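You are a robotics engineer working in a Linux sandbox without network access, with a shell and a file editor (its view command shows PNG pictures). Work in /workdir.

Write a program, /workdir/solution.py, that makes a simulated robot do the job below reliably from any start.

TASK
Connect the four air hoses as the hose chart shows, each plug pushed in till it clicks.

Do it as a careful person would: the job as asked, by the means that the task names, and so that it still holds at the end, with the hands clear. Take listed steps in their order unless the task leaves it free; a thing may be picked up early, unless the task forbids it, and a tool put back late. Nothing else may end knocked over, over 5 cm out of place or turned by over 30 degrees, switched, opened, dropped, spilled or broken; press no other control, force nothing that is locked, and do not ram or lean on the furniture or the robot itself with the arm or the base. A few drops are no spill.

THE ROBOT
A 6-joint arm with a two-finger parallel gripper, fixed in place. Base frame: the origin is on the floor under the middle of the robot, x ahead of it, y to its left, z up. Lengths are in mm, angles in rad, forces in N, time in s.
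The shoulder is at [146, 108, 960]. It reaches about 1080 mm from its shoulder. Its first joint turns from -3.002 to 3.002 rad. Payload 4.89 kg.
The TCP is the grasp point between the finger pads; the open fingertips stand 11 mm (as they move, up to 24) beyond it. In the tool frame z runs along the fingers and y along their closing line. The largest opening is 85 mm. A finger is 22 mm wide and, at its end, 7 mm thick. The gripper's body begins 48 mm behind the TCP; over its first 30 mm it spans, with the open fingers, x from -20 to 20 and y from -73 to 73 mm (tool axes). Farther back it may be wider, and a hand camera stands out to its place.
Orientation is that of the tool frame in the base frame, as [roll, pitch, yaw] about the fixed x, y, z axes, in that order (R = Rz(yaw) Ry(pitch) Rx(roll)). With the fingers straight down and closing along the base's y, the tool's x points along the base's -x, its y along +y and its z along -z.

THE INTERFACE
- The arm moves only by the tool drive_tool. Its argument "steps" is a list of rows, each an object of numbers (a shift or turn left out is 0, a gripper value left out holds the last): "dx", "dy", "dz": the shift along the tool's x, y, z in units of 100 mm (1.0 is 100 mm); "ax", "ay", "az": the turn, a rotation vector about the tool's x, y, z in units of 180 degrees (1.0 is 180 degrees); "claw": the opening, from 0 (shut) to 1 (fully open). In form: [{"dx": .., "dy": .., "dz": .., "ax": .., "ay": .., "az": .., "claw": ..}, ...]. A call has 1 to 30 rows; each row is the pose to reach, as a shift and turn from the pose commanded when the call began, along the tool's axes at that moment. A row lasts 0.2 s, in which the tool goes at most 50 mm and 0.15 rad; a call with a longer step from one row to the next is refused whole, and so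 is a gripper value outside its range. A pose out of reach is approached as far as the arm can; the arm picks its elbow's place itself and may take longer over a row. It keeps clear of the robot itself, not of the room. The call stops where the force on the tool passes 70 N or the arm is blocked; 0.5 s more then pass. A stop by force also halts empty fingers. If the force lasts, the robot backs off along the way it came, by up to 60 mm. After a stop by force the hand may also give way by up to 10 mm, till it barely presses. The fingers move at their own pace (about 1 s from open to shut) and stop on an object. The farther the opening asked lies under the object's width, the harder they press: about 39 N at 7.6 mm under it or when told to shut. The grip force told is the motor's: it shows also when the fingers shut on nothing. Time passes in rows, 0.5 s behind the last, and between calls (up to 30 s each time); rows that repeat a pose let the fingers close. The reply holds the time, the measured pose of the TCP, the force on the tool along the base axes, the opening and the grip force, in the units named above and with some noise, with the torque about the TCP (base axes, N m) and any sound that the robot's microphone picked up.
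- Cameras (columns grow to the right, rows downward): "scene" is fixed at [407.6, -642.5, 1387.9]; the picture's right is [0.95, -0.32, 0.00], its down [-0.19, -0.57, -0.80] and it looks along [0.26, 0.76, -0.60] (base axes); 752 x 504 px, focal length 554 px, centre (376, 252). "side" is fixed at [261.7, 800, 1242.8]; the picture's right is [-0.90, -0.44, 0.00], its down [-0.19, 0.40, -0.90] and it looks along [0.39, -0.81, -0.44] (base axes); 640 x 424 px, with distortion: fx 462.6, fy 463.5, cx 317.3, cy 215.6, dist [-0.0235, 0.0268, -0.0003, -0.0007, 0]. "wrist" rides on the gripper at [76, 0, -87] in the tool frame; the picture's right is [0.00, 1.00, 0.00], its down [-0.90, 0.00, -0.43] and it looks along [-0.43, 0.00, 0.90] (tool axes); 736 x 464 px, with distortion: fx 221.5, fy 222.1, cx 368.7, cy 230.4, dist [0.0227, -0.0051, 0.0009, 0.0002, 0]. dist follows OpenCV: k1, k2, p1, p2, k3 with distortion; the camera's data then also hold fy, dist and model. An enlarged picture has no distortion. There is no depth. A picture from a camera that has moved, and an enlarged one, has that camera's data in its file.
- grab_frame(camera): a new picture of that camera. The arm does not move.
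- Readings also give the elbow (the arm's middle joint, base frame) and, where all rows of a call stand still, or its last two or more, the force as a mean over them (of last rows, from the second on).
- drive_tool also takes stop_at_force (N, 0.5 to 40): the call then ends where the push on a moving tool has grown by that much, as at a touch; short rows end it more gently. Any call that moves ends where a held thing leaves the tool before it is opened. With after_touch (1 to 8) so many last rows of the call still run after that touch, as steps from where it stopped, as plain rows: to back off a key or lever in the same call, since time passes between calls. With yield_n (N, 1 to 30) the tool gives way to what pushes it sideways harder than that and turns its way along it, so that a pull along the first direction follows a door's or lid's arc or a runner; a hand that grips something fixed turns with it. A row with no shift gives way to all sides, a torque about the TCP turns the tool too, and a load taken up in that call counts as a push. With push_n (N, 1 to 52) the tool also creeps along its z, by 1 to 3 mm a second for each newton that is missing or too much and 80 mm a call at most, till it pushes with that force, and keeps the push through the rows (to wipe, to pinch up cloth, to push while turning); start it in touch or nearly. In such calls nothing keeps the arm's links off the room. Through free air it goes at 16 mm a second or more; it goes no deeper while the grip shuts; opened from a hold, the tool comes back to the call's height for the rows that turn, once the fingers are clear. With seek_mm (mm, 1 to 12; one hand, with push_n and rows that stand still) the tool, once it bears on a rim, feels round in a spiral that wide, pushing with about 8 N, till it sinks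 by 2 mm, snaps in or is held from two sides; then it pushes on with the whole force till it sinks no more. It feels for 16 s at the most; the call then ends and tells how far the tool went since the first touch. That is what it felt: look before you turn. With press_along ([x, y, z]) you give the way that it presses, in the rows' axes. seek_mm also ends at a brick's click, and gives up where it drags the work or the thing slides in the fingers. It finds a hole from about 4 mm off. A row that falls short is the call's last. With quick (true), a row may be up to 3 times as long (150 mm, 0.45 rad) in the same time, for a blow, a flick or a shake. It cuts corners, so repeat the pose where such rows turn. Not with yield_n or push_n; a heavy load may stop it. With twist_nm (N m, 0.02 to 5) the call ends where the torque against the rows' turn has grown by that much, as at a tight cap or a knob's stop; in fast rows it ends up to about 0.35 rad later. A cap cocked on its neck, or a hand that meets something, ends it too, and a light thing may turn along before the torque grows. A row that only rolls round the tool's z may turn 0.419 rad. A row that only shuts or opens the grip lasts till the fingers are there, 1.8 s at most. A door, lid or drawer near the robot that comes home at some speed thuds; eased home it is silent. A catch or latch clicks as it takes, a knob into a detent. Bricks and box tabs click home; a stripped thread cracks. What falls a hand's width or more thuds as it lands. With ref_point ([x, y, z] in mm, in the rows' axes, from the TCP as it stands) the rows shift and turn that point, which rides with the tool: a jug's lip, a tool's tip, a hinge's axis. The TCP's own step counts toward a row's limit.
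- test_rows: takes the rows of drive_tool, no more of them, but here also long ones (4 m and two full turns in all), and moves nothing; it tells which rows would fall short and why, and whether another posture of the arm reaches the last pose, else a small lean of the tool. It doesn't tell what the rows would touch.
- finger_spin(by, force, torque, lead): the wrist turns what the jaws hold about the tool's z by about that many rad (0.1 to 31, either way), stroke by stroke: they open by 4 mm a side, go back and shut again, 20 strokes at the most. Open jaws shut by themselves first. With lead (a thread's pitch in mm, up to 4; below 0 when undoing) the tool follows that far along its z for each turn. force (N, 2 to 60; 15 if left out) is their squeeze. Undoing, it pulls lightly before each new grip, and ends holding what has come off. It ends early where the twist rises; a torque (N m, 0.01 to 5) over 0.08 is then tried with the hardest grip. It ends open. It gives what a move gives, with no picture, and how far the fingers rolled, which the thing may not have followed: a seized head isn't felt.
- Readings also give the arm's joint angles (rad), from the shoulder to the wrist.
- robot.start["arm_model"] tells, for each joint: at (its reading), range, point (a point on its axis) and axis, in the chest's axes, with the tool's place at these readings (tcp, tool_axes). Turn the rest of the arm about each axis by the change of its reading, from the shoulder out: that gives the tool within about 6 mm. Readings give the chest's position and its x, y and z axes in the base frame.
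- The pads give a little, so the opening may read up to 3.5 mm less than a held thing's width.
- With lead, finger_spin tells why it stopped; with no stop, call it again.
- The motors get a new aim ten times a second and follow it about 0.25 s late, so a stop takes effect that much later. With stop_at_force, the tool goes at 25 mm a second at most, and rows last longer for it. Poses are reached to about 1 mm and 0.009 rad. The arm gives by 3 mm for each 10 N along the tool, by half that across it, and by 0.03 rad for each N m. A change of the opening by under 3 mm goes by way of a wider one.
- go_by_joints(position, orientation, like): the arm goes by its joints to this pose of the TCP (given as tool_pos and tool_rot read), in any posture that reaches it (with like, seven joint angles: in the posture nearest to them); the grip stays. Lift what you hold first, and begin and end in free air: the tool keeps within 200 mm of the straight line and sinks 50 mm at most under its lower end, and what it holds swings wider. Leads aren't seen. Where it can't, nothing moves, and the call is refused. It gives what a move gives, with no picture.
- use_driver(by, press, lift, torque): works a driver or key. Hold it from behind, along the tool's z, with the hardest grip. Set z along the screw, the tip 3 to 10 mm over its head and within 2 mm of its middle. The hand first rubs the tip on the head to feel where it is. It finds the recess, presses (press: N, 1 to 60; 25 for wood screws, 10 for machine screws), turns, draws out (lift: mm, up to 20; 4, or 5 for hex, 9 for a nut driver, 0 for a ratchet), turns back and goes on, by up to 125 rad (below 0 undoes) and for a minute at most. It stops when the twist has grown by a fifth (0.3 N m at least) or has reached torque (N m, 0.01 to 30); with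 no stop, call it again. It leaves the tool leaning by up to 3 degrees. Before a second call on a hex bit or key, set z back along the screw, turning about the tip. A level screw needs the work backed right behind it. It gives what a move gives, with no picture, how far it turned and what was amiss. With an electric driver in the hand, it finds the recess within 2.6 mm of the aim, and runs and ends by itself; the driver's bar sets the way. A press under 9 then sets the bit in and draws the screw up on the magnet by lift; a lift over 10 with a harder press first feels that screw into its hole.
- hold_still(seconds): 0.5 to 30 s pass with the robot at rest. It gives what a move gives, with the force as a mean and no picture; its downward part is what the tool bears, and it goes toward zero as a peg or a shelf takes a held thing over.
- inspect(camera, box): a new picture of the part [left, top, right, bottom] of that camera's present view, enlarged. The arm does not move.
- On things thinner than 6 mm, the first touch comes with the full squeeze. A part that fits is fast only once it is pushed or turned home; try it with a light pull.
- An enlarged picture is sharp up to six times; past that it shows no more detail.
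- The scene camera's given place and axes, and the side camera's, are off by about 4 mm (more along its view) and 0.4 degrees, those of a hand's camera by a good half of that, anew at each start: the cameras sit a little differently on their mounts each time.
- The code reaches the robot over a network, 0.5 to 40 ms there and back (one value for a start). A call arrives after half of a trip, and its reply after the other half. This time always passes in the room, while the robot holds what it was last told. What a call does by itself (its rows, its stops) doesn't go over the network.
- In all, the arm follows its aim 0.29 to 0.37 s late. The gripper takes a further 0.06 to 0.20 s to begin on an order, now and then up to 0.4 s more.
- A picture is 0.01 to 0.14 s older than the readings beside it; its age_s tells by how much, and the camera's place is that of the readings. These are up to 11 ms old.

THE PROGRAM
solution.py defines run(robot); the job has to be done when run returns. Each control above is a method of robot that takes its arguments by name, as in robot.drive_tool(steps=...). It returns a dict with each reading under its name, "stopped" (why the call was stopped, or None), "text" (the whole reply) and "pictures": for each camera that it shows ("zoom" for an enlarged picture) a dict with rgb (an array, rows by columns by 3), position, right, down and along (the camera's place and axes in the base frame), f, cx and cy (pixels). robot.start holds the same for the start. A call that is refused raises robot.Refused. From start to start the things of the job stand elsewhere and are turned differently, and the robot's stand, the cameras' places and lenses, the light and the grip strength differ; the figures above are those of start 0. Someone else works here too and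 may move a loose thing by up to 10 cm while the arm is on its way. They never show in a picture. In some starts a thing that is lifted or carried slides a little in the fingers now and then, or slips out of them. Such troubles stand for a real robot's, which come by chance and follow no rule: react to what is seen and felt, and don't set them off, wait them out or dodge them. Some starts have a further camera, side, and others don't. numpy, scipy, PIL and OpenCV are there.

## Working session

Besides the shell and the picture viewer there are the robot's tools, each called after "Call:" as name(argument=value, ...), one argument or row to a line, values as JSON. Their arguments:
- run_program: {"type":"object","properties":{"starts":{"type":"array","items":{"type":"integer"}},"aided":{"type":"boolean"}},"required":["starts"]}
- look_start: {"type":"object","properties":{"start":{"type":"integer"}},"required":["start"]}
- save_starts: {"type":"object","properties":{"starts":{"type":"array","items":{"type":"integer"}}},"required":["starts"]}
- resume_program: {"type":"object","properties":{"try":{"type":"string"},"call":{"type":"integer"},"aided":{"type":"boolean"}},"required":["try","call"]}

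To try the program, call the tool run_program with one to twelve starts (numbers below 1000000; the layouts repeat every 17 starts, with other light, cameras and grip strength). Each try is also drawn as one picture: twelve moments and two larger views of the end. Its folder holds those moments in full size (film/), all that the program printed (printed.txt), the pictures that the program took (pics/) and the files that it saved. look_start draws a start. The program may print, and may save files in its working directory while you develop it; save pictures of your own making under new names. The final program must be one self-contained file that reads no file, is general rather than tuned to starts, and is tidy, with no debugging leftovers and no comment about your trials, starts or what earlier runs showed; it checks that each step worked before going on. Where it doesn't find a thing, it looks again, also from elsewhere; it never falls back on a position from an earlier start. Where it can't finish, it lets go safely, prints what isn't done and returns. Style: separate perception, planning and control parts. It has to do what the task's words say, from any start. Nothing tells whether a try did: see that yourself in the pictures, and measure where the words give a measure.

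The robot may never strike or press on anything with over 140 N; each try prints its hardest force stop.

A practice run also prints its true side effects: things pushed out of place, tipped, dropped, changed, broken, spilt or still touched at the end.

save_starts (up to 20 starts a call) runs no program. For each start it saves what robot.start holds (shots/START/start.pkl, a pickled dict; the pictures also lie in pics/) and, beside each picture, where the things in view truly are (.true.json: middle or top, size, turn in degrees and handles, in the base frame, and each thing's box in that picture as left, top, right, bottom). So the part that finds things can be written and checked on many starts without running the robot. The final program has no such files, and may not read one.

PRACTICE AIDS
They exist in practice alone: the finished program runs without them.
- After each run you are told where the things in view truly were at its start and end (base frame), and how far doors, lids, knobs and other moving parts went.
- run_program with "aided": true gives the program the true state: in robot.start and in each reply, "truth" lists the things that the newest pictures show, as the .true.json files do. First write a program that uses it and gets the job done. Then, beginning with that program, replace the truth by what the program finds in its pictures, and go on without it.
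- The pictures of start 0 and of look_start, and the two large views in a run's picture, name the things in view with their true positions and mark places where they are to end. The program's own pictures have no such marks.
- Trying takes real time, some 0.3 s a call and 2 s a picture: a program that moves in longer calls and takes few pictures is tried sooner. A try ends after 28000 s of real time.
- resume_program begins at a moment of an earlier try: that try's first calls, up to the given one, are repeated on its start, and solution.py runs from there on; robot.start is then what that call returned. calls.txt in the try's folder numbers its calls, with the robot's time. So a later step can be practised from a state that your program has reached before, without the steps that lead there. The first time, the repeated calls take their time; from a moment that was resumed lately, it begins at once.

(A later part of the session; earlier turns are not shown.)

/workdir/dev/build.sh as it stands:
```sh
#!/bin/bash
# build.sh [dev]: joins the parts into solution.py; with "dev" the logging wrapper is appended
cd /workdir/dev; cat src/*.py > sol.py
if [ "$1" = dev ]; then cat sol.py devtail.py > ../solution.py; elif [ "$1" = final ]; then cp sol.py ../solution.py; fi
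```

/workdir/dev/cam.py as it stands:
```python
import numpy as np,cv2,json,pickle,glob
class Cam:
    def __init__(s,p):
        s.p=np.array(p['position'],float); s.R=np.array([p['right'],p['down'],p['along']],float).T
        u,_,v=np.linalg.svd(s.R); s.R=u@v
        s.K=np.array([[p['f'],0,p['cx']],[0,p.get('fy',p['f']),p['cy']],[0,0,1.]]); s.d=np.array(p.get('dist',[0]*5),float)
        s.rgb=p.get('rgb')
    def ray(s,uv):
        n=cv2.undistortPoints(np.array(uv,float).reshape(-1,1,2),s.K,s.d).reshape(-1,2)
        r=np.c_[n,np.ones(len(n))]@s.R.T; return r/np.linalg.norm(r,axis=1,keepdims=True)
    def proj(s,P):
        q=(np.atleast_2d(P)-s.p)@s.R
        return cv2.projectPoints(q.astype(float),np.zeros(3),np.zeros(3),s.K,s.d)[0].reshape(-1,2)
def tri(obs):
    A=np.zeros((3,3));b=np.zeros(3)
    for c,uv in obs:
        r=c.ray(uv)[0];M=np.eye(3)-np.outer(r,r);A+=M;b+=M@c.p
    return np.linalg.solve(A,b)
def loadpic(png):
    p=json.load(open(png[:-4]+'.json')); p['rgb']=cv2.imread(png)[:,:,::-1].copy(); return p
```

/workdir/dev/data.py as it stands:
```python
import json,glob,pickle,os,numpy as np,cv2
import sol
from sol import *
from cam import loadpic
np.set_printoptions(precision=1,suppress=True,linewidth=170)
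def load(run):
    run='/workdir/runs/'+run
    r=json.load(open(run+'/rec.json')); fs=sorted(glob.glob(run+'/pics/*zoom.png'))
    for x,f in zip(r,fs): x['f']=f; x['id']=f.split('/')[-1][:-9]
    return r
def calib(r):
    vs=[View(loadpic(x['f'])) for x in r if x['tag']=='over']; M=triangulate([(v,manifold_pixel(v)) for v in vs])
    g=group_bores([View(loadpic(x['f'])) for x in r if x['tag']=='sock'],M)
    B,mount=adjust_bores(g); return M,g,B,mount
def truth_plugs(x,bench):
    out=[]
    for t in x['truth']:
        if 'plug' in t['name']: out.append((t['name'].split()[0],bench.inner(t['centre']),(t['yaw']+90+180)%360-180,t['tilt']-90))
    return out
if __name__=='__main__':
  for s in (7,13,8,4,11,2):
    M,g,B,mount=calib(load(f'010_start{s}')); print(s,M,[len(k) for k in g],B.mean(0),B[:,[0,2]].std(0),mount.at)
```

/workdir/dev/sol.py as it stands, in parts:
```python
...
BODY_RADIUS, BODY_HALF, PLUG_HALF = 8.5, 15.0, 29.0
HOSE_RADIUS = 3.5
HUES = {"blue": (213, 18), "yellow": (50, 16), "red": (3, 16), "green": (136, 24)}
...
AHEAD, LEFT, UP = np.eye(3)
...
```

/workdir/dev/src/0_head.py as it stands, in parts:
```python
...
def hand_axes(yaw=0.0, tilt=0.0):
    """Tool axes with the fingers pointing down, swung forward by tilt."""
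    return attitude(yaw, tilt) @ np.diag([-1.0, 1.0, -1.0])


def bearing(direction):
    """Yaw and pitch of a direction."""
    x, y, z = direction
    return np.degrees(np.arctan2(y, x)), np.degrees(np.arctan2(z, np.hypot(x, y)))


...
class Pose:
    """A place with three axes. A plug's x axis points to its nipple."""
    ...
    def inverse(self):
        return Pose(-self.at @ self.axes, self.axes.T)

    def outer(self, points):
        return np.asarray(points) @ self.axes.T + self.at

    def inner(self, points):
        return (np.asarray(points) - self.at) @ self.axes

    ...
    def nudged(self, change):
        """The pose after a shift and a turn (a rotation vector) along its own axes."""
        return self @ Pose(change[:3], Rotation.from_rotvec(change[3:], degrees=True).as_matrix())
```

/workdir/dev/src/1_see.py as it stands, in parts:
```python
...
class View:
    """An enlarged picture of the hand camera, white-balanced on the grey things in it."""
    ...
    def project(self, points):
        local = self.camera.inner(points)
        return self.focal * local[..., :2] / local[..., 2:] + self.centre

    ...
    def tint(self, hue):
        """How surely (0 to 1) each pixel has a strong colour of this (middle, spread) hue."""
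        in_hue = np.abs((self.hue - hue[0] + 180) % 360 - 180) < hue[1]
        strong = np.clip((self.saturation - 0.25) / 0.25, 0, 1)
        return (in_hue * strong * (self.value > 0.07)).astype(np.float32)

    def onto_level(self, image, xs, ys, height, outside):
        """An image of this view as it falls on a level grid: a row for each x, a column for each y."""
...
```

View /workdir/dev/s.jpg

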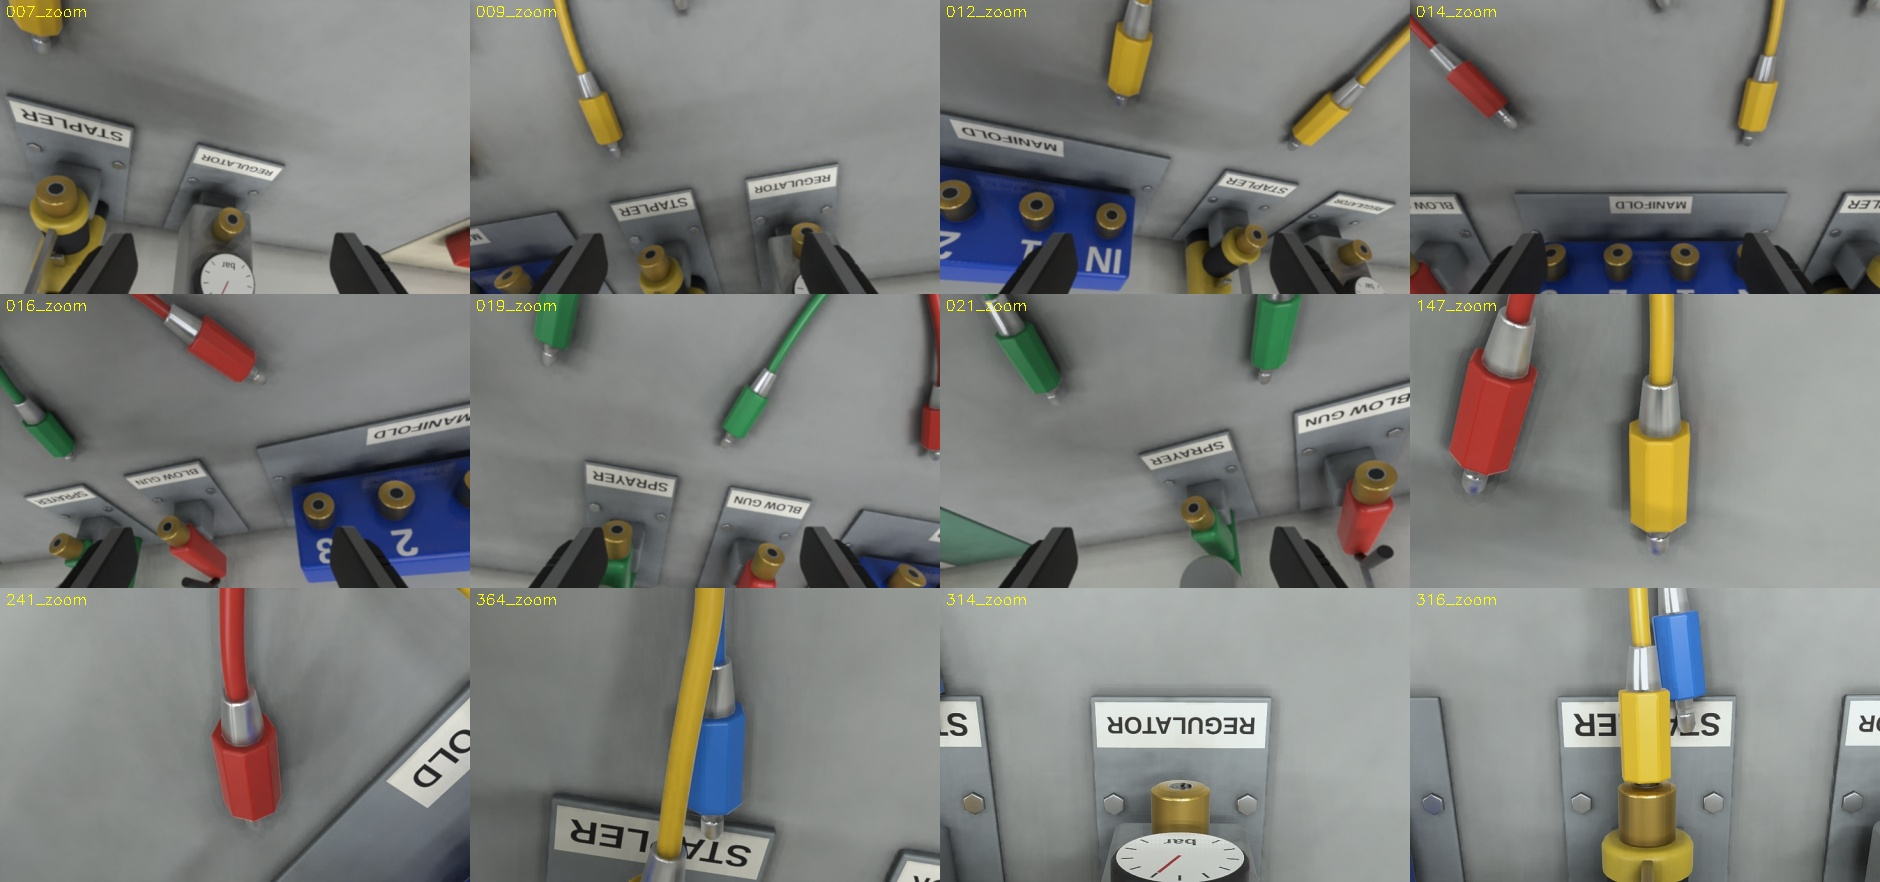

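```bash
cd /workdir/dev; cat > src/2_hoses.py <<'E'
# ======================================================================================
# Perception: hoses
# ======================================================================================

GRID_X = np.arange(-400.0, -7.0, 2.0)
GRID_Y = np.arange(-560.0, 561.0, 2.0)
GRID_Z = np.arange(HOSE_RADIUS, 64.0, 2.5)


@dataclass
class Hose:
    """A hose as seen: its two plugs, the left one first, and its middle line from one to the other."""
    colour: str
    plugs: list
    line: np.ndarray

    def leg(self, end):
        """The middle line, beginning at this end's plug."""
        return self.line[::-1] if end else self.line


def colour_evidence(view):
    """Two images with a channel per hose: how hose-like and how plug-like each pixel is.

    Both are positive on the hose's own colour, negative on the background, and about
    zero where another hose may hide it.
    """
    masks = np.dstack([view.tint(hue) > 0.5 for hue in HUES.values()])
    masks = cv2.morphologyEx(masks.astype(np.uint8), cv2.MORPH_CLOSE, np.ones((3, 3)))
    others = masks.max(axis=2, keepdims=True) - masks
    signed = (2.0 * masks + others - 1).astype(np.float32)
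    per_mm = view.focal * -view.camera.axes[2, 2] / view.camera.at[2]
    return [cv2.GaussianBlur(signed, (0, 0), blur * per_mm) for blur in (1.8, 4.5)]


def evidence_volumes(views):
    """The views' mean evidence in the space over the bench: [hose- or plug-like, colour, z, x, y]."""
    shape = (len(GRID_Z), len(GRID_X), len(GRID_Y))
    total = np.zeros((2, *shape, len(HUES)), np.float32)
    count = np.zeros(shape, np.float32)
    for view in views:
        images = colour_evidence(view)
        usable = np.zeros(view.hue.shape, np.float32)
        usable[2:int(view.centre[1] + 0.115 * view.focal), 2:-2] = 1  # the fingers hide the rest
        for level, height in enumerate(GRID_Z):
            seen = view.onto_level(usable, GRID_X, GRID_Y, height, 0.0)
            count[level] += seen
            for kind, image in enumerate(images):
                total[kind, level] += seen[..., None] * view.onto_level(image, GRID_X, GRID_Y, height, 0.0)
    return np.moveaxis(total / np.maximum(count, 2)[..., None], -1, 1)


def sample(volume, points):
    """A volume's values at some points."""
    cells = [(points[..., axis] - grid[0]) / (grid[1] - grid[0])
             for axis, grid in ((2, GRID_Z), (0, GRID_X), (1, GRID_Y))]
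    return ndimage.map_coordinates(volume, cells, order=1, mode="nearest")


def rough_plug(hose_like, middle):
    """The pose near a point that best shows a coloured body, a steel gap and then hose."""
    weighted = [(s, side, 1 / 3) for s in (-11, 0, 11) for side in (-5, 0, 5)]
    weighted += [(s, 0, 1.0) for s in (-34, -40)] + [(s, 0, -0.5) for s in (-22, 22)]
    weighted += [(s, side, -0.25) for s in (-8, 8) for side in (-12, 12)]
    along, across, weight = np.array(weighted).T
    poses = [Pose(middle + shift * axes[:, 0], axes)
             for axes in (attitude(yaw, pitch) for yaw in range(-180, 180, 4) for pitch in (-16, -8, 0, 8))
             for shift in (-4, -2, 0, 2, 4)]
    template = np.outer(along, AHEAD) + np.outer(across, LEFT)
    scores = sample(hose_like, np.array([pose.outer(template) for pose in poses])) @ weight
    return poses[np.argmax(scores)], scores.max() / np.abs(weight).sum()


def find_plugs(hose_like, plug_like):
    """The two best plugs of one colour; fewer if there are no two."""
    best = plug_like.max(axis=0)
    peaks = np.argwhere((best == ndimage.maximum_filter(best, size=9)) & (best > 0.15))
    candidates = []
    for i, j in sorted(peaks, key=lambda cell: -best[tuple(cell)])[:8]:
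        middle = np.array([GRID_X[i], GRID_Y[j], GRID_Z[np.argmax(plug_like[:, i, j])]])
        pose, likeness = rough_plug(hose_like, middle)
        candidates.append((likeness + best[i, j], pose))
    plugs = []
    for score, pose in sorted(candidates, key=lambda c: -c[0]):
        if score > 0.8 and all(np.linalg.norm(pose.at - plug.at) > 16 for plug in plugs):
            plugs.append(pose)
    return sorted(plugs[:2], key=lambda plug: -plug.at[1])


def cheapest_path(cost, start, goal):
    """The cells of the cheapest way through a grid of costs."""
    index = np.arange(cost.size).reshape(cost.shape)
    pairs = [(index[:, :-1], index[:, 1:], 1), (index[:-1], index[1:], 1),
             (index[:-1, :-1], index[1:, 1:], 2 ** 0.5), (index[:-1, 1:], index[1:, :-1], 2 ** 0.5)]
    here, there = (np.concatenate([pair[k].ravel() for pair in pairs]) for k in (0, 1))
    lengths = np.concatenate([np.full(pair[0].size, pair[2]) for pair in pairs])
    graph = coo_matrix((lengths * (cost.flat[here] + cost.flat[there]), (here, there)), (cost.size,) * 2)
    _, previous = dijkstra(graph, directed=False, indices=index[goal], return_predecessors=True)
    path = [index[start]]
    while previous[path[-1]] >= 0:
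        path.append(previous[path[-1]])
    return np.unravel_index(path, cost.shape)


def trace_line(hose_like, plugs):
    """A hose's middle line from ferrule to ferrule, in steps of 2 mm."""
    ends = [plug.outer(-PLUG_HALF * AHEAD) for plug in plugs]
    cells = [(np.abs(GRID_X - x).argmin(), np.abs(GRID_Y - y).argmin()) for x, y, _ in ends]
    best = hose_like.max(axis=0)
    i, j = cheapest_path(np.exp(-3.0 * best), *cells)
    heights = GRID_Z[hose_like[:, i, j].argmax(axis=0)]
    sure = best[i, j] > 0.6
    sure[[0, -1]] = True
    heights[[0, -1]] = ends[0][2], ends[1][2]
    steps = np.arange(len(i))
    heights = np.interp(steps, steps[sure], ndimage.median_filter(heights[sure], 7, mode="nearest"))
    line = ndimage.gaussian_filter1d(np.column_stack([GRID_X[i], GRID_Y[j], heights]), 2, axis=0, mode="nearest")
    run = np.append(0, np.cumsum(np.linalg.norm(np.diff(line, axis=0), axis=1)))
    return np.column_stack([np.interp(np.arange(0, run[-1] + 1, 2), run, column) for column in line.T])


def find_hoses(views):
    """The hoses of which both plugs are seen, by colour."""
    hoses = {}
    for colour, hose_like, plug_like in zip(HUES, *evidence_volumes(views)):
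        plugs = find_plugs(hose_like, plug_like)
        if len(plugs) == 2:
            hoses[colour] = Hose(colour, plugs, trace_line(hose_like, plugs))
    return hoses


E
cat > src/3_fit.py <<'E'
# ======================================================================================
# Perception: the exact pose of one plug
# ======================================================================================

def rings(corners, *stations):
    """Corner points of a solid round the x axis, from its (x, radius) stations."""
    angles = (np.arange(corners) + 0.5) * 2 * np.pi / corners
    return np.array([[x, r * np.cos(a), r * np.sin(a)] for x, r in stations for a in angles])


# The parts of a plug along its axis, each with whether it has the hose's colour.
PLUG_PARTS = ((rings(12, (-38, HOSE_RADIUS), (-PLUG_HALF, HOSE_RADIUS)), 1.0),
              (rings(12, (-PLUG_HALF, 4.7), (-BODY_HALF, 6.6)), 0.0),
              (rings(8, (-BODY_HALF, 8.4), (-14.2, 9.2), (14.2, 9.2), (BODY_HALF, 8.4)), 1.0),
              (rings(12, (BODY_HALF, 3.5), (PLUG_HALF - 1, 3.5)), 0.0))


def hull_distance(corners, pixels):
    """About how far each pixel lies outside the convex hull of some corners."""
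    hull = corners[cv2.convexHull(corners.astype(np.float32), returnPoints=False)[:, 0]]
    edges = np.roll(hull, -1, axis=0) - hull
    normals = np.column_stack([edges[:, 1], -edges[:, 0]]) / (np.linalg.norm(edges, axis=1)[:, None] + 1e-9)
    return (pixels @ normals.T - (normals * hull).sum(axis=1)).max(axis=-1)


class PlugPatch:
    """The part of a view round a plug, to be compared with the plug drawn in some pose."""

    def __init__(self, view, colour, guess, ignored):
        self.view = view
        per_mm = view.focal / view.camera.inner(guess.at)[2]
        self.step = max(1, round(0.45 * per_mm))
        self.cells_per_mm = per_mm / self.step
        outline = view.project(guess.outer(rings(8, (-PLUG_HALF - 2, 9), (-22, 15), (22, 15))))
        low = np.maximum(outline.min(axis=0).astype(int), 0)
        high = np.minimum(outline.max(axis=0).astype(int), view.hue.shape[::-1])
        us, vs = np.meshgrid(*(np.arange(a, b, self.step) for a, b in zip(low, high)))
        self.pixels = np.dstack([us, vs]).astype(float)
        tints = {name: cv2.GaussianBlur(view.tint(hue), (0, 0), 0.4 * self.step)[vs, us]
                 for name, hue in HUES.items()}
        self.seen = tints.pop(colour)
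        self.counts = (hull_distance(outline, self.pixels) < 0) & (sum(tints.values()) < 0.1)
        for solid in ignored:
            self.counts &= hull_distance(view.project(solid), self.pixels) > 0

    def drawn(self, pose):
        """The plug's colour as it would show, with the parts nearer to the camera drawn last."""
        camera_x = pose.inner(self.view.camera.at)[0]
        image = np.zeros(self.seen.shape)
        for corners, coloured in sorted(PLUG_PARTS, key=lambda part: -np.abs(part[0][:, 0] - camera_x).mean()):
            outside = hull_distance(self.view.project(pose.outer(corners)), self.pixels)
            image += np.clip(0.5 - outside / self.step, 0, 1) * (coloured - image)
        return image

    def difference(self, pose, blur):
        wrong = (self.drawn(pose) - self.seen) * self.counts
        return cv2.GaussianBlur(wrong, (0, 0), blur * self.cells_per_mm).ravel()

    def agreement(self, pose):
        """The overlap of drawn and seen colour, from 0 to 1."""
        drawn, seen = self.drawn(pose)[self.counts], self.seen[self.counts]
        return np.minimum(drawn, seen).sum() / max(np.maximum(drawn, seen).sum(), 1.0)


def in_picture(view, point):
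    pixel = view.project(point)
    return 30 < pixel[0] < view.hue.shape[1] - 30 and 30 < pixel[1] < view.hue.shape[0] - 30


def fit_plug(views, colour, guess, spread, ignored=()):
    """Refines a plug's pose, and tells how well the first view then agrees with it.

    spread says how far the guess may be off along and about its axes; ignored lists convex
    solids that may hide the plug or have its colour.
    """
    patches = [PlugPatch(view, colour, guess, ignored) for view in views if in_picture(view, guess.at)]

    def errors(scaled, blur):
        pose = guess.nudged(scaled * spread)
        return np.concatenate([*(patch.difference(pose, blur) for patch in patches), 0.25 * scaled])

    scaled = np.zeros(6)
    for blur in (2.0, 0.6):
        scaled = least_squares(errors, scaled, args=(blur,), max_nfev=12, xtol=1e-2,
                               jac=lambda at, b: slopes(errors, at, b)).x
    pose = guess.nudged(scaled * spread)
    return pose, patches[0].agreement(pose)


def slopes(errors, at, blur):
    here = errors(at, blur)
    return np.column_stack([(errors(at + step, blur) - here) / 0.02 for step in 0.02 * np.eye(len(at))])


E
./build.sh
cat > t_scan.py <<'E'
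from data import *
import sys,time
def draw(hoses,tp,label):
    im=np.full((200,560,3),200,np.uint8); col=dict(blue=(200,90,30),yellow=(0,190,220),red=(30,30,200),green=(50,140,30))
    px=lambda p:(int((560-p[1])/2),int(-p[0]/2))
    pts=[(p[2],px(p),col[c]) for c,h in hoses.items() for p in h.line]
    for z,p,c in sorted(pts): cv2.circle(im,p,2,tuple(float(k)*(1-min(z,50)/120) for k in c),-1)
    for c,h in hoses.items():
        for p in h.plugs: cv2.line(im,px(p.outer([-12,0,0])),px(p.outer([12,0,0])),col[c],7); cv2.line(im,px(p.outer([-29,0,0])),px(p.outer([29,0,0])),(0,0,0),1)
    cv2.putText(im,label,(3,195),0,.45,(0,0,0),1); return im
if __name__=='__main__':
  ims=[]
  for s in map(int,sys.argv[1:]):
    r=load(f'010_start{s}'); M,g,B,mount=calib(r); bench=Pose(B.mean(0)*[1,0,1]+[0,(B[0,1]+B[-1,1])/2,-45])
    sc=[x for x in r if x['tag']=='scan']
    for k in range(0,len(sc),6):
        t0=time.time(); vs=[View(loadpic(x['f']),bench,mount) for x in sc[k:k+6]]; H=find_hoses(vs)
        tp={tuple(t[1]):t for x in sc[k:k+6] for t in truth_plugs(x,bench)}.values(); msg=''; E=[]
        for c,p,yaw,pitch in tp:
            if c not in H: msg+=f' MISS{c}'; continue
            q=min(H[c].plugs,key=lambda q:np.linalg.norm(q.at-p)); e=np.r_[q.at-p,(bearing(q.axes[:,0])[0]-yaw+180)%360-180,bearing(q.axes[:,0])[1]-pitch]
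            if np.abs(e[:3]).max()>4 or np.abs(e[3:]).max()>9: msg+=f' {c}{p.round()}{e.round()}'
        print(s,sc[k]['id'],f'{time.time()-t0:.1f}s',[2*len(h.line) for h in H.values()],msg); ims.append(draw(H,tp,f"{s} {sc[k]['id']}"))
  while len(ims)%3: ims.append(ims[0]*0)
  cv2.imwrite('s.jpg',np.vstack([np.hstack(ims[k:k+3]) for k in range(0,len(ims),3)]))
E
python3 t_scan.py 11
```

```text
11 024 4.8s [374, 374, 380, 332] 
11 051 4.8s [408, 374, 380, 328] 
11 079 4.7s [400, 374, 380, 356] 
11 107 3.5s [402, 378, 386, 356] 
11 134 4.5s [410, 354, 360, 354] 
11 166 3.7s [404, 380, 378, 356] 
11 197 4.2s [408, 416, 378, 356]  yellow[-15.  25.  43.][   3.   -1.    1. -180.    7.]
11 228 4.3s [398, 452, 378, 354]  yellow[-15. 195.  44.][   5.   -1.    2. -180.   -1.] yellow[-15.  25.  43.][   5.   -1.    0. -180.   -1.]
11 259 4.2s [386, 450, 378, 358]  yellow[-15. 195.  44.][   5.   -1.    2. -180.   -0.] yellow[-15.  25.  44.][   3.   -1.    2. -180.   -1.]
11 290 4.0s [402, 450, 378, 358]  yellow[-15. 195.  44.][   5.   -1.    2. -180.   -0.] yellow[-15.  25.  44.][   5.   -1.   -1. -180.   -1.] red[-171. -111.    7.][ 0. -1.  4. -2.  8.]
11 321 4.3s [408, 450, 378, 356]  yellow[-15. 195.  44.][   5.   -1.    2. -180.   -0.] yellow[-15.  25.  44.][  3.  -1.   2. 176.  -1.] red[-181. -114.    7.][ 1. -1.  4. -2.  8.]
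11 351 4.8s [416, 454, 380, 356]  blue[-15.  75.  44.][   3.   -1.    2. -180.    8.] yellow[-15. 195.  44.][   5.   -1.    2. -180.   -0.] yellow[-15.  25.  44.][   5.   -1.   -1. -180.   -1.]
11 381 4.9s [452, 442, 376, 356]  blue[-15. 310.  43.][  5.  -0.   0. 179.  -2.] blue[-15.  76.  44.][   3.   -2.    2. -180.    8.] yellow[ -7. 172.  11.][  3.  -0.   2. 177.   1.] yellow[-15.  26.  44.][   3.   -0.    2. -178.   -1.]
11 410 5.0s [452, 442, 374, 418]  blue[-15. 310.  43.][  5.  -0.   0. 179.  -2.] blue[-15.  76.  44.][   3.   -2.    2. -180.    8.] yellow[ -7. 172.  11.][  3.  -0.   2. 177.   1.] yellow[-15.  26.  44.][   3.   -0.    2. -178.   -1.] red[-117.  -53.   11.][-2. -1. 10. -1. 15.] green[-15. -75.  44.][   7.   -1.   -1. -180.   -0.]
11 440 3.6s [452, 442, 376, 454]  blue[-15. 310.  43.][  5.  -0.   0. 179.  -2.] blue[-15.  76.  44.][   5.   -2.    2. -180.   -0.] yellow[ -7. 172.  11.][  3.  -0.   2. 177.   1.] yellow[-15.  26.  44.][   3.   -0.    2. -178.   -1.] green[-15. -75.  44.][   7.   -1.   -1. -180.   -0.] green[ -15. -309.   44.][   5.   -1.    2. -179.   -0.]
```

View /workdir/dev/s.jpg

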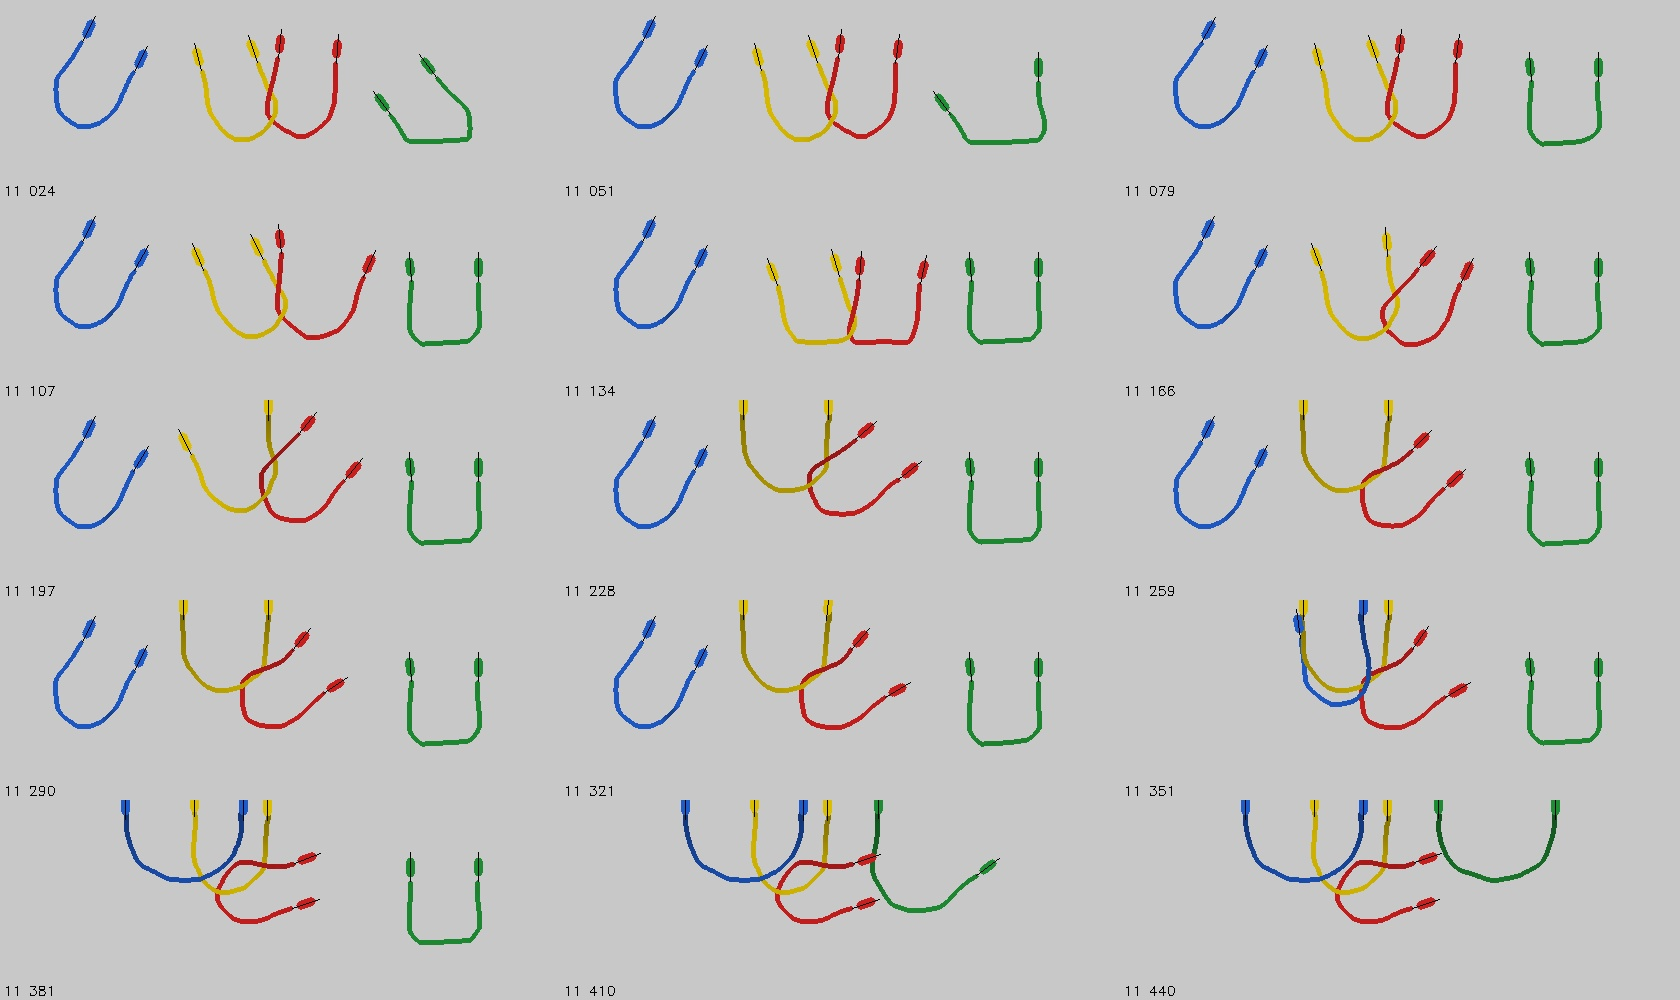

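```bash
cd /workdir/dev; python3 - <<'E'
s=open('src/2_hoses.py').read()
s=s.replace("GRID_X = np.arange(-400.0, -7.0, 2.0)","GRID_X = np.arange(-400.0, -1.0, 2.0)")
s=s.replace("""             for shift in (-4, -2, 0, 2, 4)]
""","""             for shift in (-6, -4, -2, 0, 2, 4, 6) if middle[0] - 40 * axes[0, 0] < -15]
""")
open('src/2_hoses.py','w').write(s)
E
./build.sh
cat > t_fit.py <<'E'
from data import *
import sys,time
def box(xs,ys,zs): return np.array([[x,y,z] for x in xs for y in ys for z in zs],float)
def vis(views,colour,pose,guess,ign=()):
    p=PlugPatch(views[0],colour,guess,ign); d=p.drawn(pose)
    im=np.dstack([p.counts*.35,d,p.seen]); return cv2.resize((im*255).astype(np.uint8),(170,300),interpolation=cv2.INTER_NEAREST)
tag=sys.argv[1]; ims=[]; A=[]
for s in map(int,sys.argv[2:]):
    r=load(f'010_start{s}'); M,g,B,mount=calib(r); bench=Pose(B.mean(0)*[1,0,1]+[0,(B[0,1]+B[-1,1])/2,-45]); E=[]
    for k,x in enumerate(r):
        if x['tag']!=tag: continue
        tool=bench.inverse()@Pose(np.array(x['p']),np.array(x['R'])); tp=truth_plugs(x,bench)
        if not tp: continue
        v=View(loadpic(x['f']),bench,mount); t0=time.time()
        if tag in('hand','grip'):
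            c,p,yaw,pitch=min(tp,key=lambda t:np.linalg.norm(t[1]-tool.at))
            guess=tool@Pose(np.zeros(3),hand_axes(0,12)).inverse()@Pose(np.array([5.5,0,-19.5]))
            ign=[tool.outer(box((-11,11),(sg*8.3,sg*30),(-15,24))) for sg in(1,-1)]
            vs=[v]; pose,ag=fit_plug(vs,c,guess,np.array([5,.7,4,15,10,1.]),ign)
        elif tag=='hover':
            c,p,yaw,pitch=min(tp,key=lambda t:np.linalg.norm(t[1][:2]-tool.at[:2])); ign=()
            guess=Pose(p+np.random.randn(3)*1.5,attitude(yaw+np.random.randn()*4,0))
            vs=[v]+[View(loadpic(y['f']),bench,mount) for y in r[k-6:k]]; pose,ag=fit_plug(vs,c,guess,np.array([4,4,4,15,10,10.]))
        e=np.r_[pose.at-p,(bearing(pose.axes[:,0])[0]-yaw+180)%360-180,bearing(pose.axes[:,0])[1]-pitch,ag*100]; E.append(e)
        if np.abs(e[:3]).max()>1.8 or np.abs(e[3:5]).max()>3 or ag<.8: print(' ',s,x['id'],c,e,pitch)
        im=vis(vs,c,pose,guess,ign); cv2.putText(im,f"{s} {x['id']}",(2,12),0,.4,(255,255,255)); ims.append(im)
    E=np.array(E); print(s,'median',np.median(E,0),'mad',1.5*np.median(abs(E-np.median(E,0)),0),f'{time.time()-t0:.1f}s')
ims=ims[::max(1,len(ims)//20)][:20]
while len(ims)%10: ims.append(ims[0]*0)
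cv2.imwrite('s.jpg',np.vstack([np.hstack(ims[k:k+10]) for k in range(0,len(ims),10)]))
E
python3 t_fit.py hover 7 13 8 4 11; python3 t_fit.py hand 7 13 8 4 11
```

```text
7 median [ 1.  -0.   0.1  0.1  1.2 94.8] mad [0.4 0.2 0.1 0.3 0.6 1.2] 4.0s
13 median [-0.3  1.   0.6 -0.1  0.9 93.6] mad [0.4 0.4 0.2 0.4 0.5 1.6] 3.2s
8 median [-1.   0.5  0.7  0.2  1.2 94.2] mad [0.3 0.2 0.6 0.3 0.2 0.3] 3.2s
4 median [-0.6 -0.6 -0.   0.1  1.3 95.2] mad [0.5 0.2 0.2 0.4 0.2 0.6] 3.8s
  11 241 red [ 0.4 -0.6  0.2  6.4  1.6 88.8] -17
11 median [ 0.8 -0.5  0.8 -0.2  1.  93.1] mad [0.4 0.3 0.5 0.6 0.4 2. ] 3.2s
  7 155 yellow [ 8.8  0.  -6.9 -0.6  8.1 87.9] -2
  7 186 yellow [ 8.4  0.1 -6.4 -0.3  8.1 91.6] 0
  7 217 red [ 8.3 -0.1 -6.2 -0.   7.9 86.8] 0
  7 247 red [ 9.6  0.2 -6.9  0.6  8.8 88.7] 0
  7 278 blue [ 9.9 -0.3 -7.4 -0.5  9.3 85.7] 0
  7 308 blue [ 9.4  0.3 -7.2  0.3  8.9 89.9] 0
  7 337 green [12.2  0.3 -9.6  0.8  8.4 69. ] 0
  7 367 green [ 9.2  0.6 -6.4  0.5  6.4 74.1] 0
7 median [ 9.3  0.2 -6.9  0.1  8.3 87.4] mad [0.8 0.2 0.8 0.6 0.7 3.2] 1.0s
  13 290 red [ 2.9  0.6 -3.1 -0.5  7.  94.4] 0
  13 320 red [ 8.6  1.  -6.9 -0.6  8.5 90.9] 0
  13 350 blue [10.   0.4 -7.4 -0.9 10.2 89.6] 0
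  13 379 blue [ 9.9  0.6 -7.8  0.1  8.9 91.3] 0
  13 409 green [10.3  1.2 -8.3  0.6  8.1 81.4] 0
  13 438 green [ 8.3  1.  -7.3 -0.2  7.1 83.4] 0
13 median [ 9.2  0.8 -7.4 -0.3  8.3 90.3] mad [1.3 0.4 0.7 0.6 1.3 3.9] 0.7s
  8 048 yellow [ 8.5  0.6 -6.6 -0.8  9.1 90.1] 0
  8 081 yellow [ 7.2 -0.3 -6.9  0.1  9.2 90.3] 0
  8 114 red [ 6.5  0.5 -5.3 -0.3  8.6 91.2] 0
  8 146 red [ 7.4  0.1 -6.5 -0.   8.3 90.7] 0
  8 178 blue [ 8.2  0.1 -6.2 -0.7  9.5 89.9] 0
  8 209 blue [ 6.5  0.5 -5.6  0.4  7.6 91.6] 0
  8 263 green [ 6.4  1.2 -5.5  0.9  7.1 82.8] 2
  8 293 green [ 7.5  1.  -6.7 -0.5  7.1 82.6] 0
8 median [ 7.3  0.5 -6.4 -0.2  8.5 90.2] mad [1.2 0.6 0.7 0.6 1.2 1. ] 0.6s
  4 102 yellow [ 9.1 -0.4 -8.3  0.4  9.7 88.6] -2
  4 135 yellow [ 8.8 -0.6 -7.7 -0.1  9.1 88.9] 0
  4 167 yellow [ 7.  -0.7 -7.3  0.5  8.1 90.9] 0
  4 198 red [ 5.6 -0.1 -5.8  0.4  6.9 87.6] 0
  4 229 red [ 8.5 -0.4 -8.4 -0.5  8.9 88.8] 0
  4 259 blue [ 9.3 -0.4 -8.7  0.4 10.4 85.5] 0
  4 289 blue [ 8.2 -0.4 -7.8  0.8  8.4 89.5] 0
  4 320 green [ 14.9   0.  -12.8   0.4  12.8  74.3] 1
  4 349 green [ 7.3 -1.1 -6.7 -1.   6.6 78.7] 0
4 median [ 8.5 -0.4 -7.8  0.4  8.9 88.6] mad [1.2 0.3 0.8 0.2 1.2 1.6] 0.9s
  11 156 yellow [ 9.7  0.4 -6.7  0.   9.6 90.9] 0
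  11 188 yellow [ 8.5  0.  -5.8  0.3  9.  92.2] 3
  11 219 yellow [ 9.   0.4 -5.7  0.5  8.5 91.5] 0
  11 250 red [ 14.8   0.2 -12.    2.4   6.9  76.1] -16
  11 281 red [11.8  0.2 -9.3 -0.3  7.4 83.7] -14
  11 312 red [ 13.2  -0.3 -10.   -0.6   7.2  82.5] -14
  11 343 blue [ 8.9 -0.3 -6.5 -0.8  8.6 90.1] 0
  11 372 blue [ 12.7   1.2 -10.2   2.2   6.7  85.1] -2
  11 402 green [ 15.1   0.3 -10.9   0.5  12.   82.7] 0
  11 431 green [10.7 -0.1 -6.8 -0.6  7.6 84.1] 0
11 median [11.3  0.2 -8.1  0.2  8.1 84.6] mad [3.1 0.3 3.1 0.9 1.3 5.7] 0.8s
```

View /workdir/dev/s.jpg

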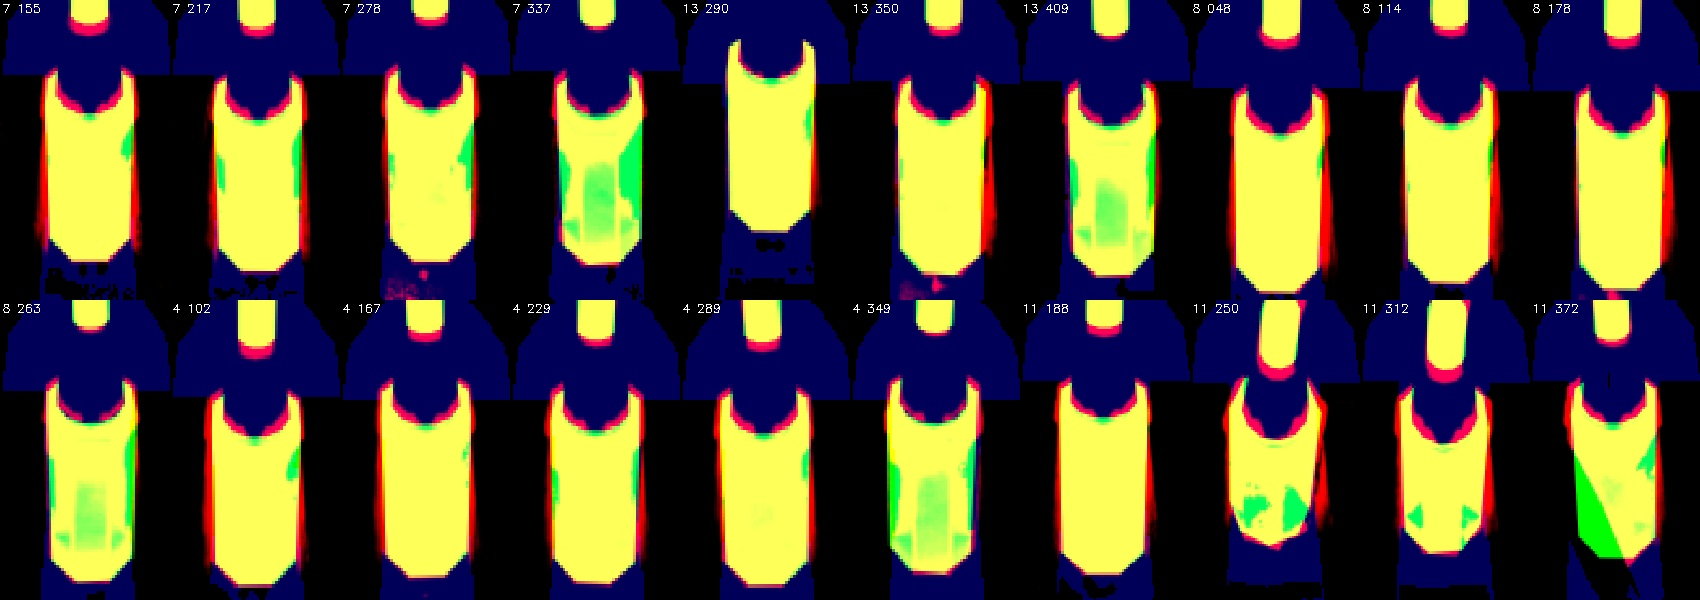

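```bash
cd /workdir/dev; cat > t_cal.py <<'E'
from data import *
def box(xs,ys,zs): return np.array([[x,y,z] for x in xs for y in ys for z in zs],float)
D=[]
for s in (7,8,4,11):
    r=load(f'010_start{s}'); M,g,B,mount=calib(r); bench=Pose(B.mean(0)*[1,0,1]+[0,(B[0,1]+B[-1,1])/2,-45]); n=0
    for k,x in enumerate(r):
        if x['tag']!='grip' or not 15<x['gap']<18: continue
        tool=bench.inverse()@Pose(np.array(x['p']),np.array(x['R'])); tp=truth_plugs(x,bench)
        c,p,yaw,pitch=min(tp,key=lambda t:np.linalg.norm(t[1]-tool.at))
        if abs(pitch)>1 or c=='green' or n>=3: continue
        n+=1
        guess=Pose(p,attitude(yaw,0)); vs=[View(loadpic(y['f']),bench,mount) for y in r[k-1:k-8:-1]]
        pose,ag=fit_plug(vs,c,guess,np.array([4,4,4,15,10,10.]))
        q=tool.inner(pose.at); q[1]=0; roll=Rotation.from_matrix(pose.axes).as_euler('ZYX',degrees=True)[2]
        pose=Pose(tool.outer(q),attitude(yaw,0,0)); ign=[tool.outer(box((-11,11),(sg*8.3,sg*30),(-15,24))) for sg in(1,-1)]
        D.append((View(loadpic(x['f']),bench,mount),c,pose,ign)); print(s,x['id'],c,round(roll),end='; ')
pickle.dump(D,open('/tmp/cal.pkl','wb'))
ims=[]
for v,c,pose,ign in D[::3]:
    im=(np.clip(v.rgb[...,::-1],0,1)**.7*255).astype(np.uint8).copy(); im=cv2.resize(im,None,fx=2,fy=2)
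    for P,_ in PLUG_PARTS:
        for u in v.project(pose.outer(P)): cv2.circle(im,tuple(int(k) for k in u*2+.5),2,(255,0,255),-1)
    u0=int(v.project(pose.at)[0]*2); ims.append(im[:,u0-230:u0+230])
cv2.imwrite('s.jpg',np.hstack(ims))
E
python3 t_cal.py
```

```text
7 042 blue -2; 7 070 blue -3; 7 182 yellow -4; 8 043 yellow -1; 8 076 yellow -4; 8 109 red -3; 4 042 red -2; 4 069 red 0; 4 131 yellow 0; 11 098 red -2; 11 152 yellow -1; 11 184 yellow 0; 
```

View /workdir/dev/s.jpg

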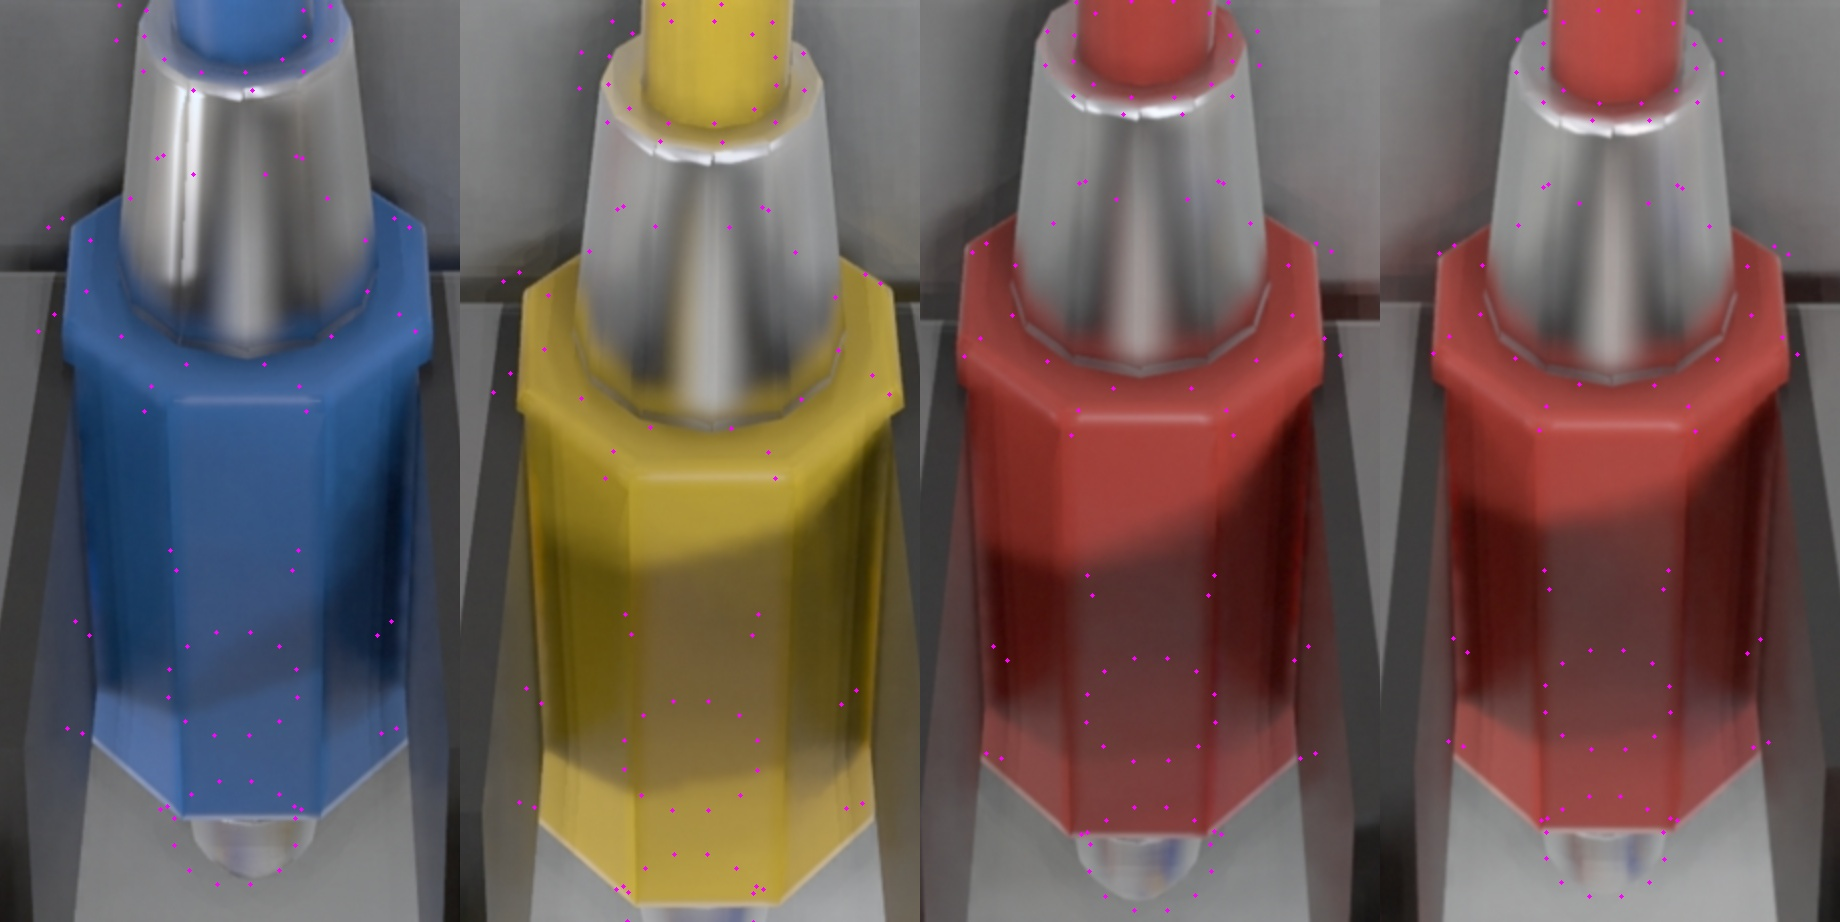

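```bash
cd /workdir/dev; cat > t_cal2.py <<'E'
from data import *
D=pickle.load(open('/tmp/cal.pkl','rb'))
def box(xs,ys,zs): return np.array([[x,y,z] for x in xs for y in ys for z in zs],float)
Ps=[PlugPatch(v,c,pose,ign) for v,c,pose,ign in D]
def parts(q):
    return ((rings(12,(-38,3.5),(-29.5,3.5)),1.),(rings(12,(-29.3,q[0]),(-29,q[0])),1.),(rings(12,(-29,q[1]),(-15,q[2])),0.),(rings(8,(-q[3],q[5]-.5),(-q[3]+.5,q[5]),(q[4]-.5,q[5]),(q[4],q[5]-.5)),1.),(rings(12,(15,3.5),(27,3.5)),0.))
def err(q):
    sol.PLUG_PARTS=parts(q); out=[]
    for k,(P,d) in enumerate(zip(Ps,D)):
        out.append(P.difference(d[2].nudged(np.r_[q[6+2*k],q[7+2*k],0,0,0,0]),.5))
    return np.concatenate(out+[q[6:]*.3,[(q[3]-q[4])*10,(q[1]-4.7)*3]])
q=np.r_[4.4,4.7,6,15,15,9.2,np.zeros(2*len(D))]
r=least_squares(err,q,diff_step=None,jac=lambda x:np.column_stack([(err(x+s)-e0)/.05 for e0 in [err(x)] for s in .05*np.eye(len(x))]),max_nfev=8)
print(r.x[:6].round(2).tolist(),r.x[6::2],r.x[7::2])
E
python3 t_cal2.py
```

```text
[3.49, 6.87, 4.61, 14.57, 14.56, 9.4] [ 0.3 -0.1  0.4  0.8  0.1  0.5 -0.   0.5  0.2  0.5  0.8  0.5] [ 1.   0.8 -0.   0.8  0.8  0.8 -0.3 -0.3 -0.4 -0.2 -0.1 -0.3]
```

```bash
cd /workdir/dev; python3 - <<'E'
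s=open('src/3_fit.py').read()
s=s.replace("(rings(12, (-PLUG_HALF, 4.7), (-BODY_HALF, 6.6)), 0.0)","(rings(12, (-PLUG_HALF, 5.0), (-BODY_HALF, 5.4)), 0.0)")
s=s.replace("(rings(8, (-BODY_HALF, 8.4), (-14.2, 9.2), (14.2, 9.2), (BODY_HALF, 8.4)), 1.0)","(rings(8, (-14.7, 8.8), (-14.2, 9.3), (14.2, 9.3), (14.7, 8.8)), 1.0)")
open('src/3_fit.py','w').write(s)
s=open('t_fit.py').read()
s=s.replace("sg*8.3","sg*7").replace("np.array([5,.7,4,15,10,1.])","np.array(eval(os.environ['SP']))")
s=s.replace("Pose(np.array([5.5,0,-19.5]))","Pose(np.array([5.5,0,-19.5])); guess.at[2]=p[2]")
s=s.replace("if np.abs(e[:3]).max()>1.8 or np.abs(e[3:5]).max()>3 or ag<.8","if np.abs(e[:3]).max()>3 or np.abs(e[3:5]).max()>5 or ag<.7")
open('t_fit.py','w').write(s)
E
./build.sh; SP="[5,.7,.05,15,10,1.]" python3 t_fit.py hand 7 13 8 4 11;  SP="[5,.7,4,15,10,1.]" python3 t_fit.py hand 7 13 8 4 11 | grep median
```

```text
7 median [ 1.2  0.4 -0.1  0.1  0.6 92.3] mad [0.3 0.1 0.  0.3 0.4 1.3] 0.5s
13 median [ 0.5  1.1 -0.1 -0.   0.7 92.4] mad [0.5 0.3 0.  0.6 1.1 2.6] 0.7s
8 median [ 0.1  0.6 -0.1  0.2  0.8 92.9] mad [0.5 0.4 0.  0.5 0.3 1. ] 0.6s
4 median [-1.  -0.8 -0.1 -0.1  0.2 91.8] mad [0.3 0.2 0.  0.6 0.3 0.7] 0.7s
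11 median [ 1.8 -0.1 -0.1  0.1  0.8 87.3] mad [0.3 0.5 0.  1.  0.9 5.6] 1.1s
7 median [ 9.   0.2 -6.3  0.1  6.5 92.7] mad [4.  0.2 3.4 0.5 3.  1.8] 0.5s
13 median [ 8.2  1.  -6.3 -0.3  5.8 92.9] mad [1.6 0.3 0.8 0.4 2.2 2.5] 0.8s
8 median [ 4.9  0.7 -4.1  0.1  4.9 93.3] mad [2.2 0.4 1.9 0.7 2.6 0.5] 0.6s
4 median [ 7.2 -0.7 -6.5  0.   5.4 92.7] mad [5.3 0.2 3.4 0.6 3.9 0.9] 0.5s
11 median [12.9  0.1 -9.  -0.   8.  88.5] mad [1.4 0.6 1.4 0.9 4.5 4.9] 0.9s
```

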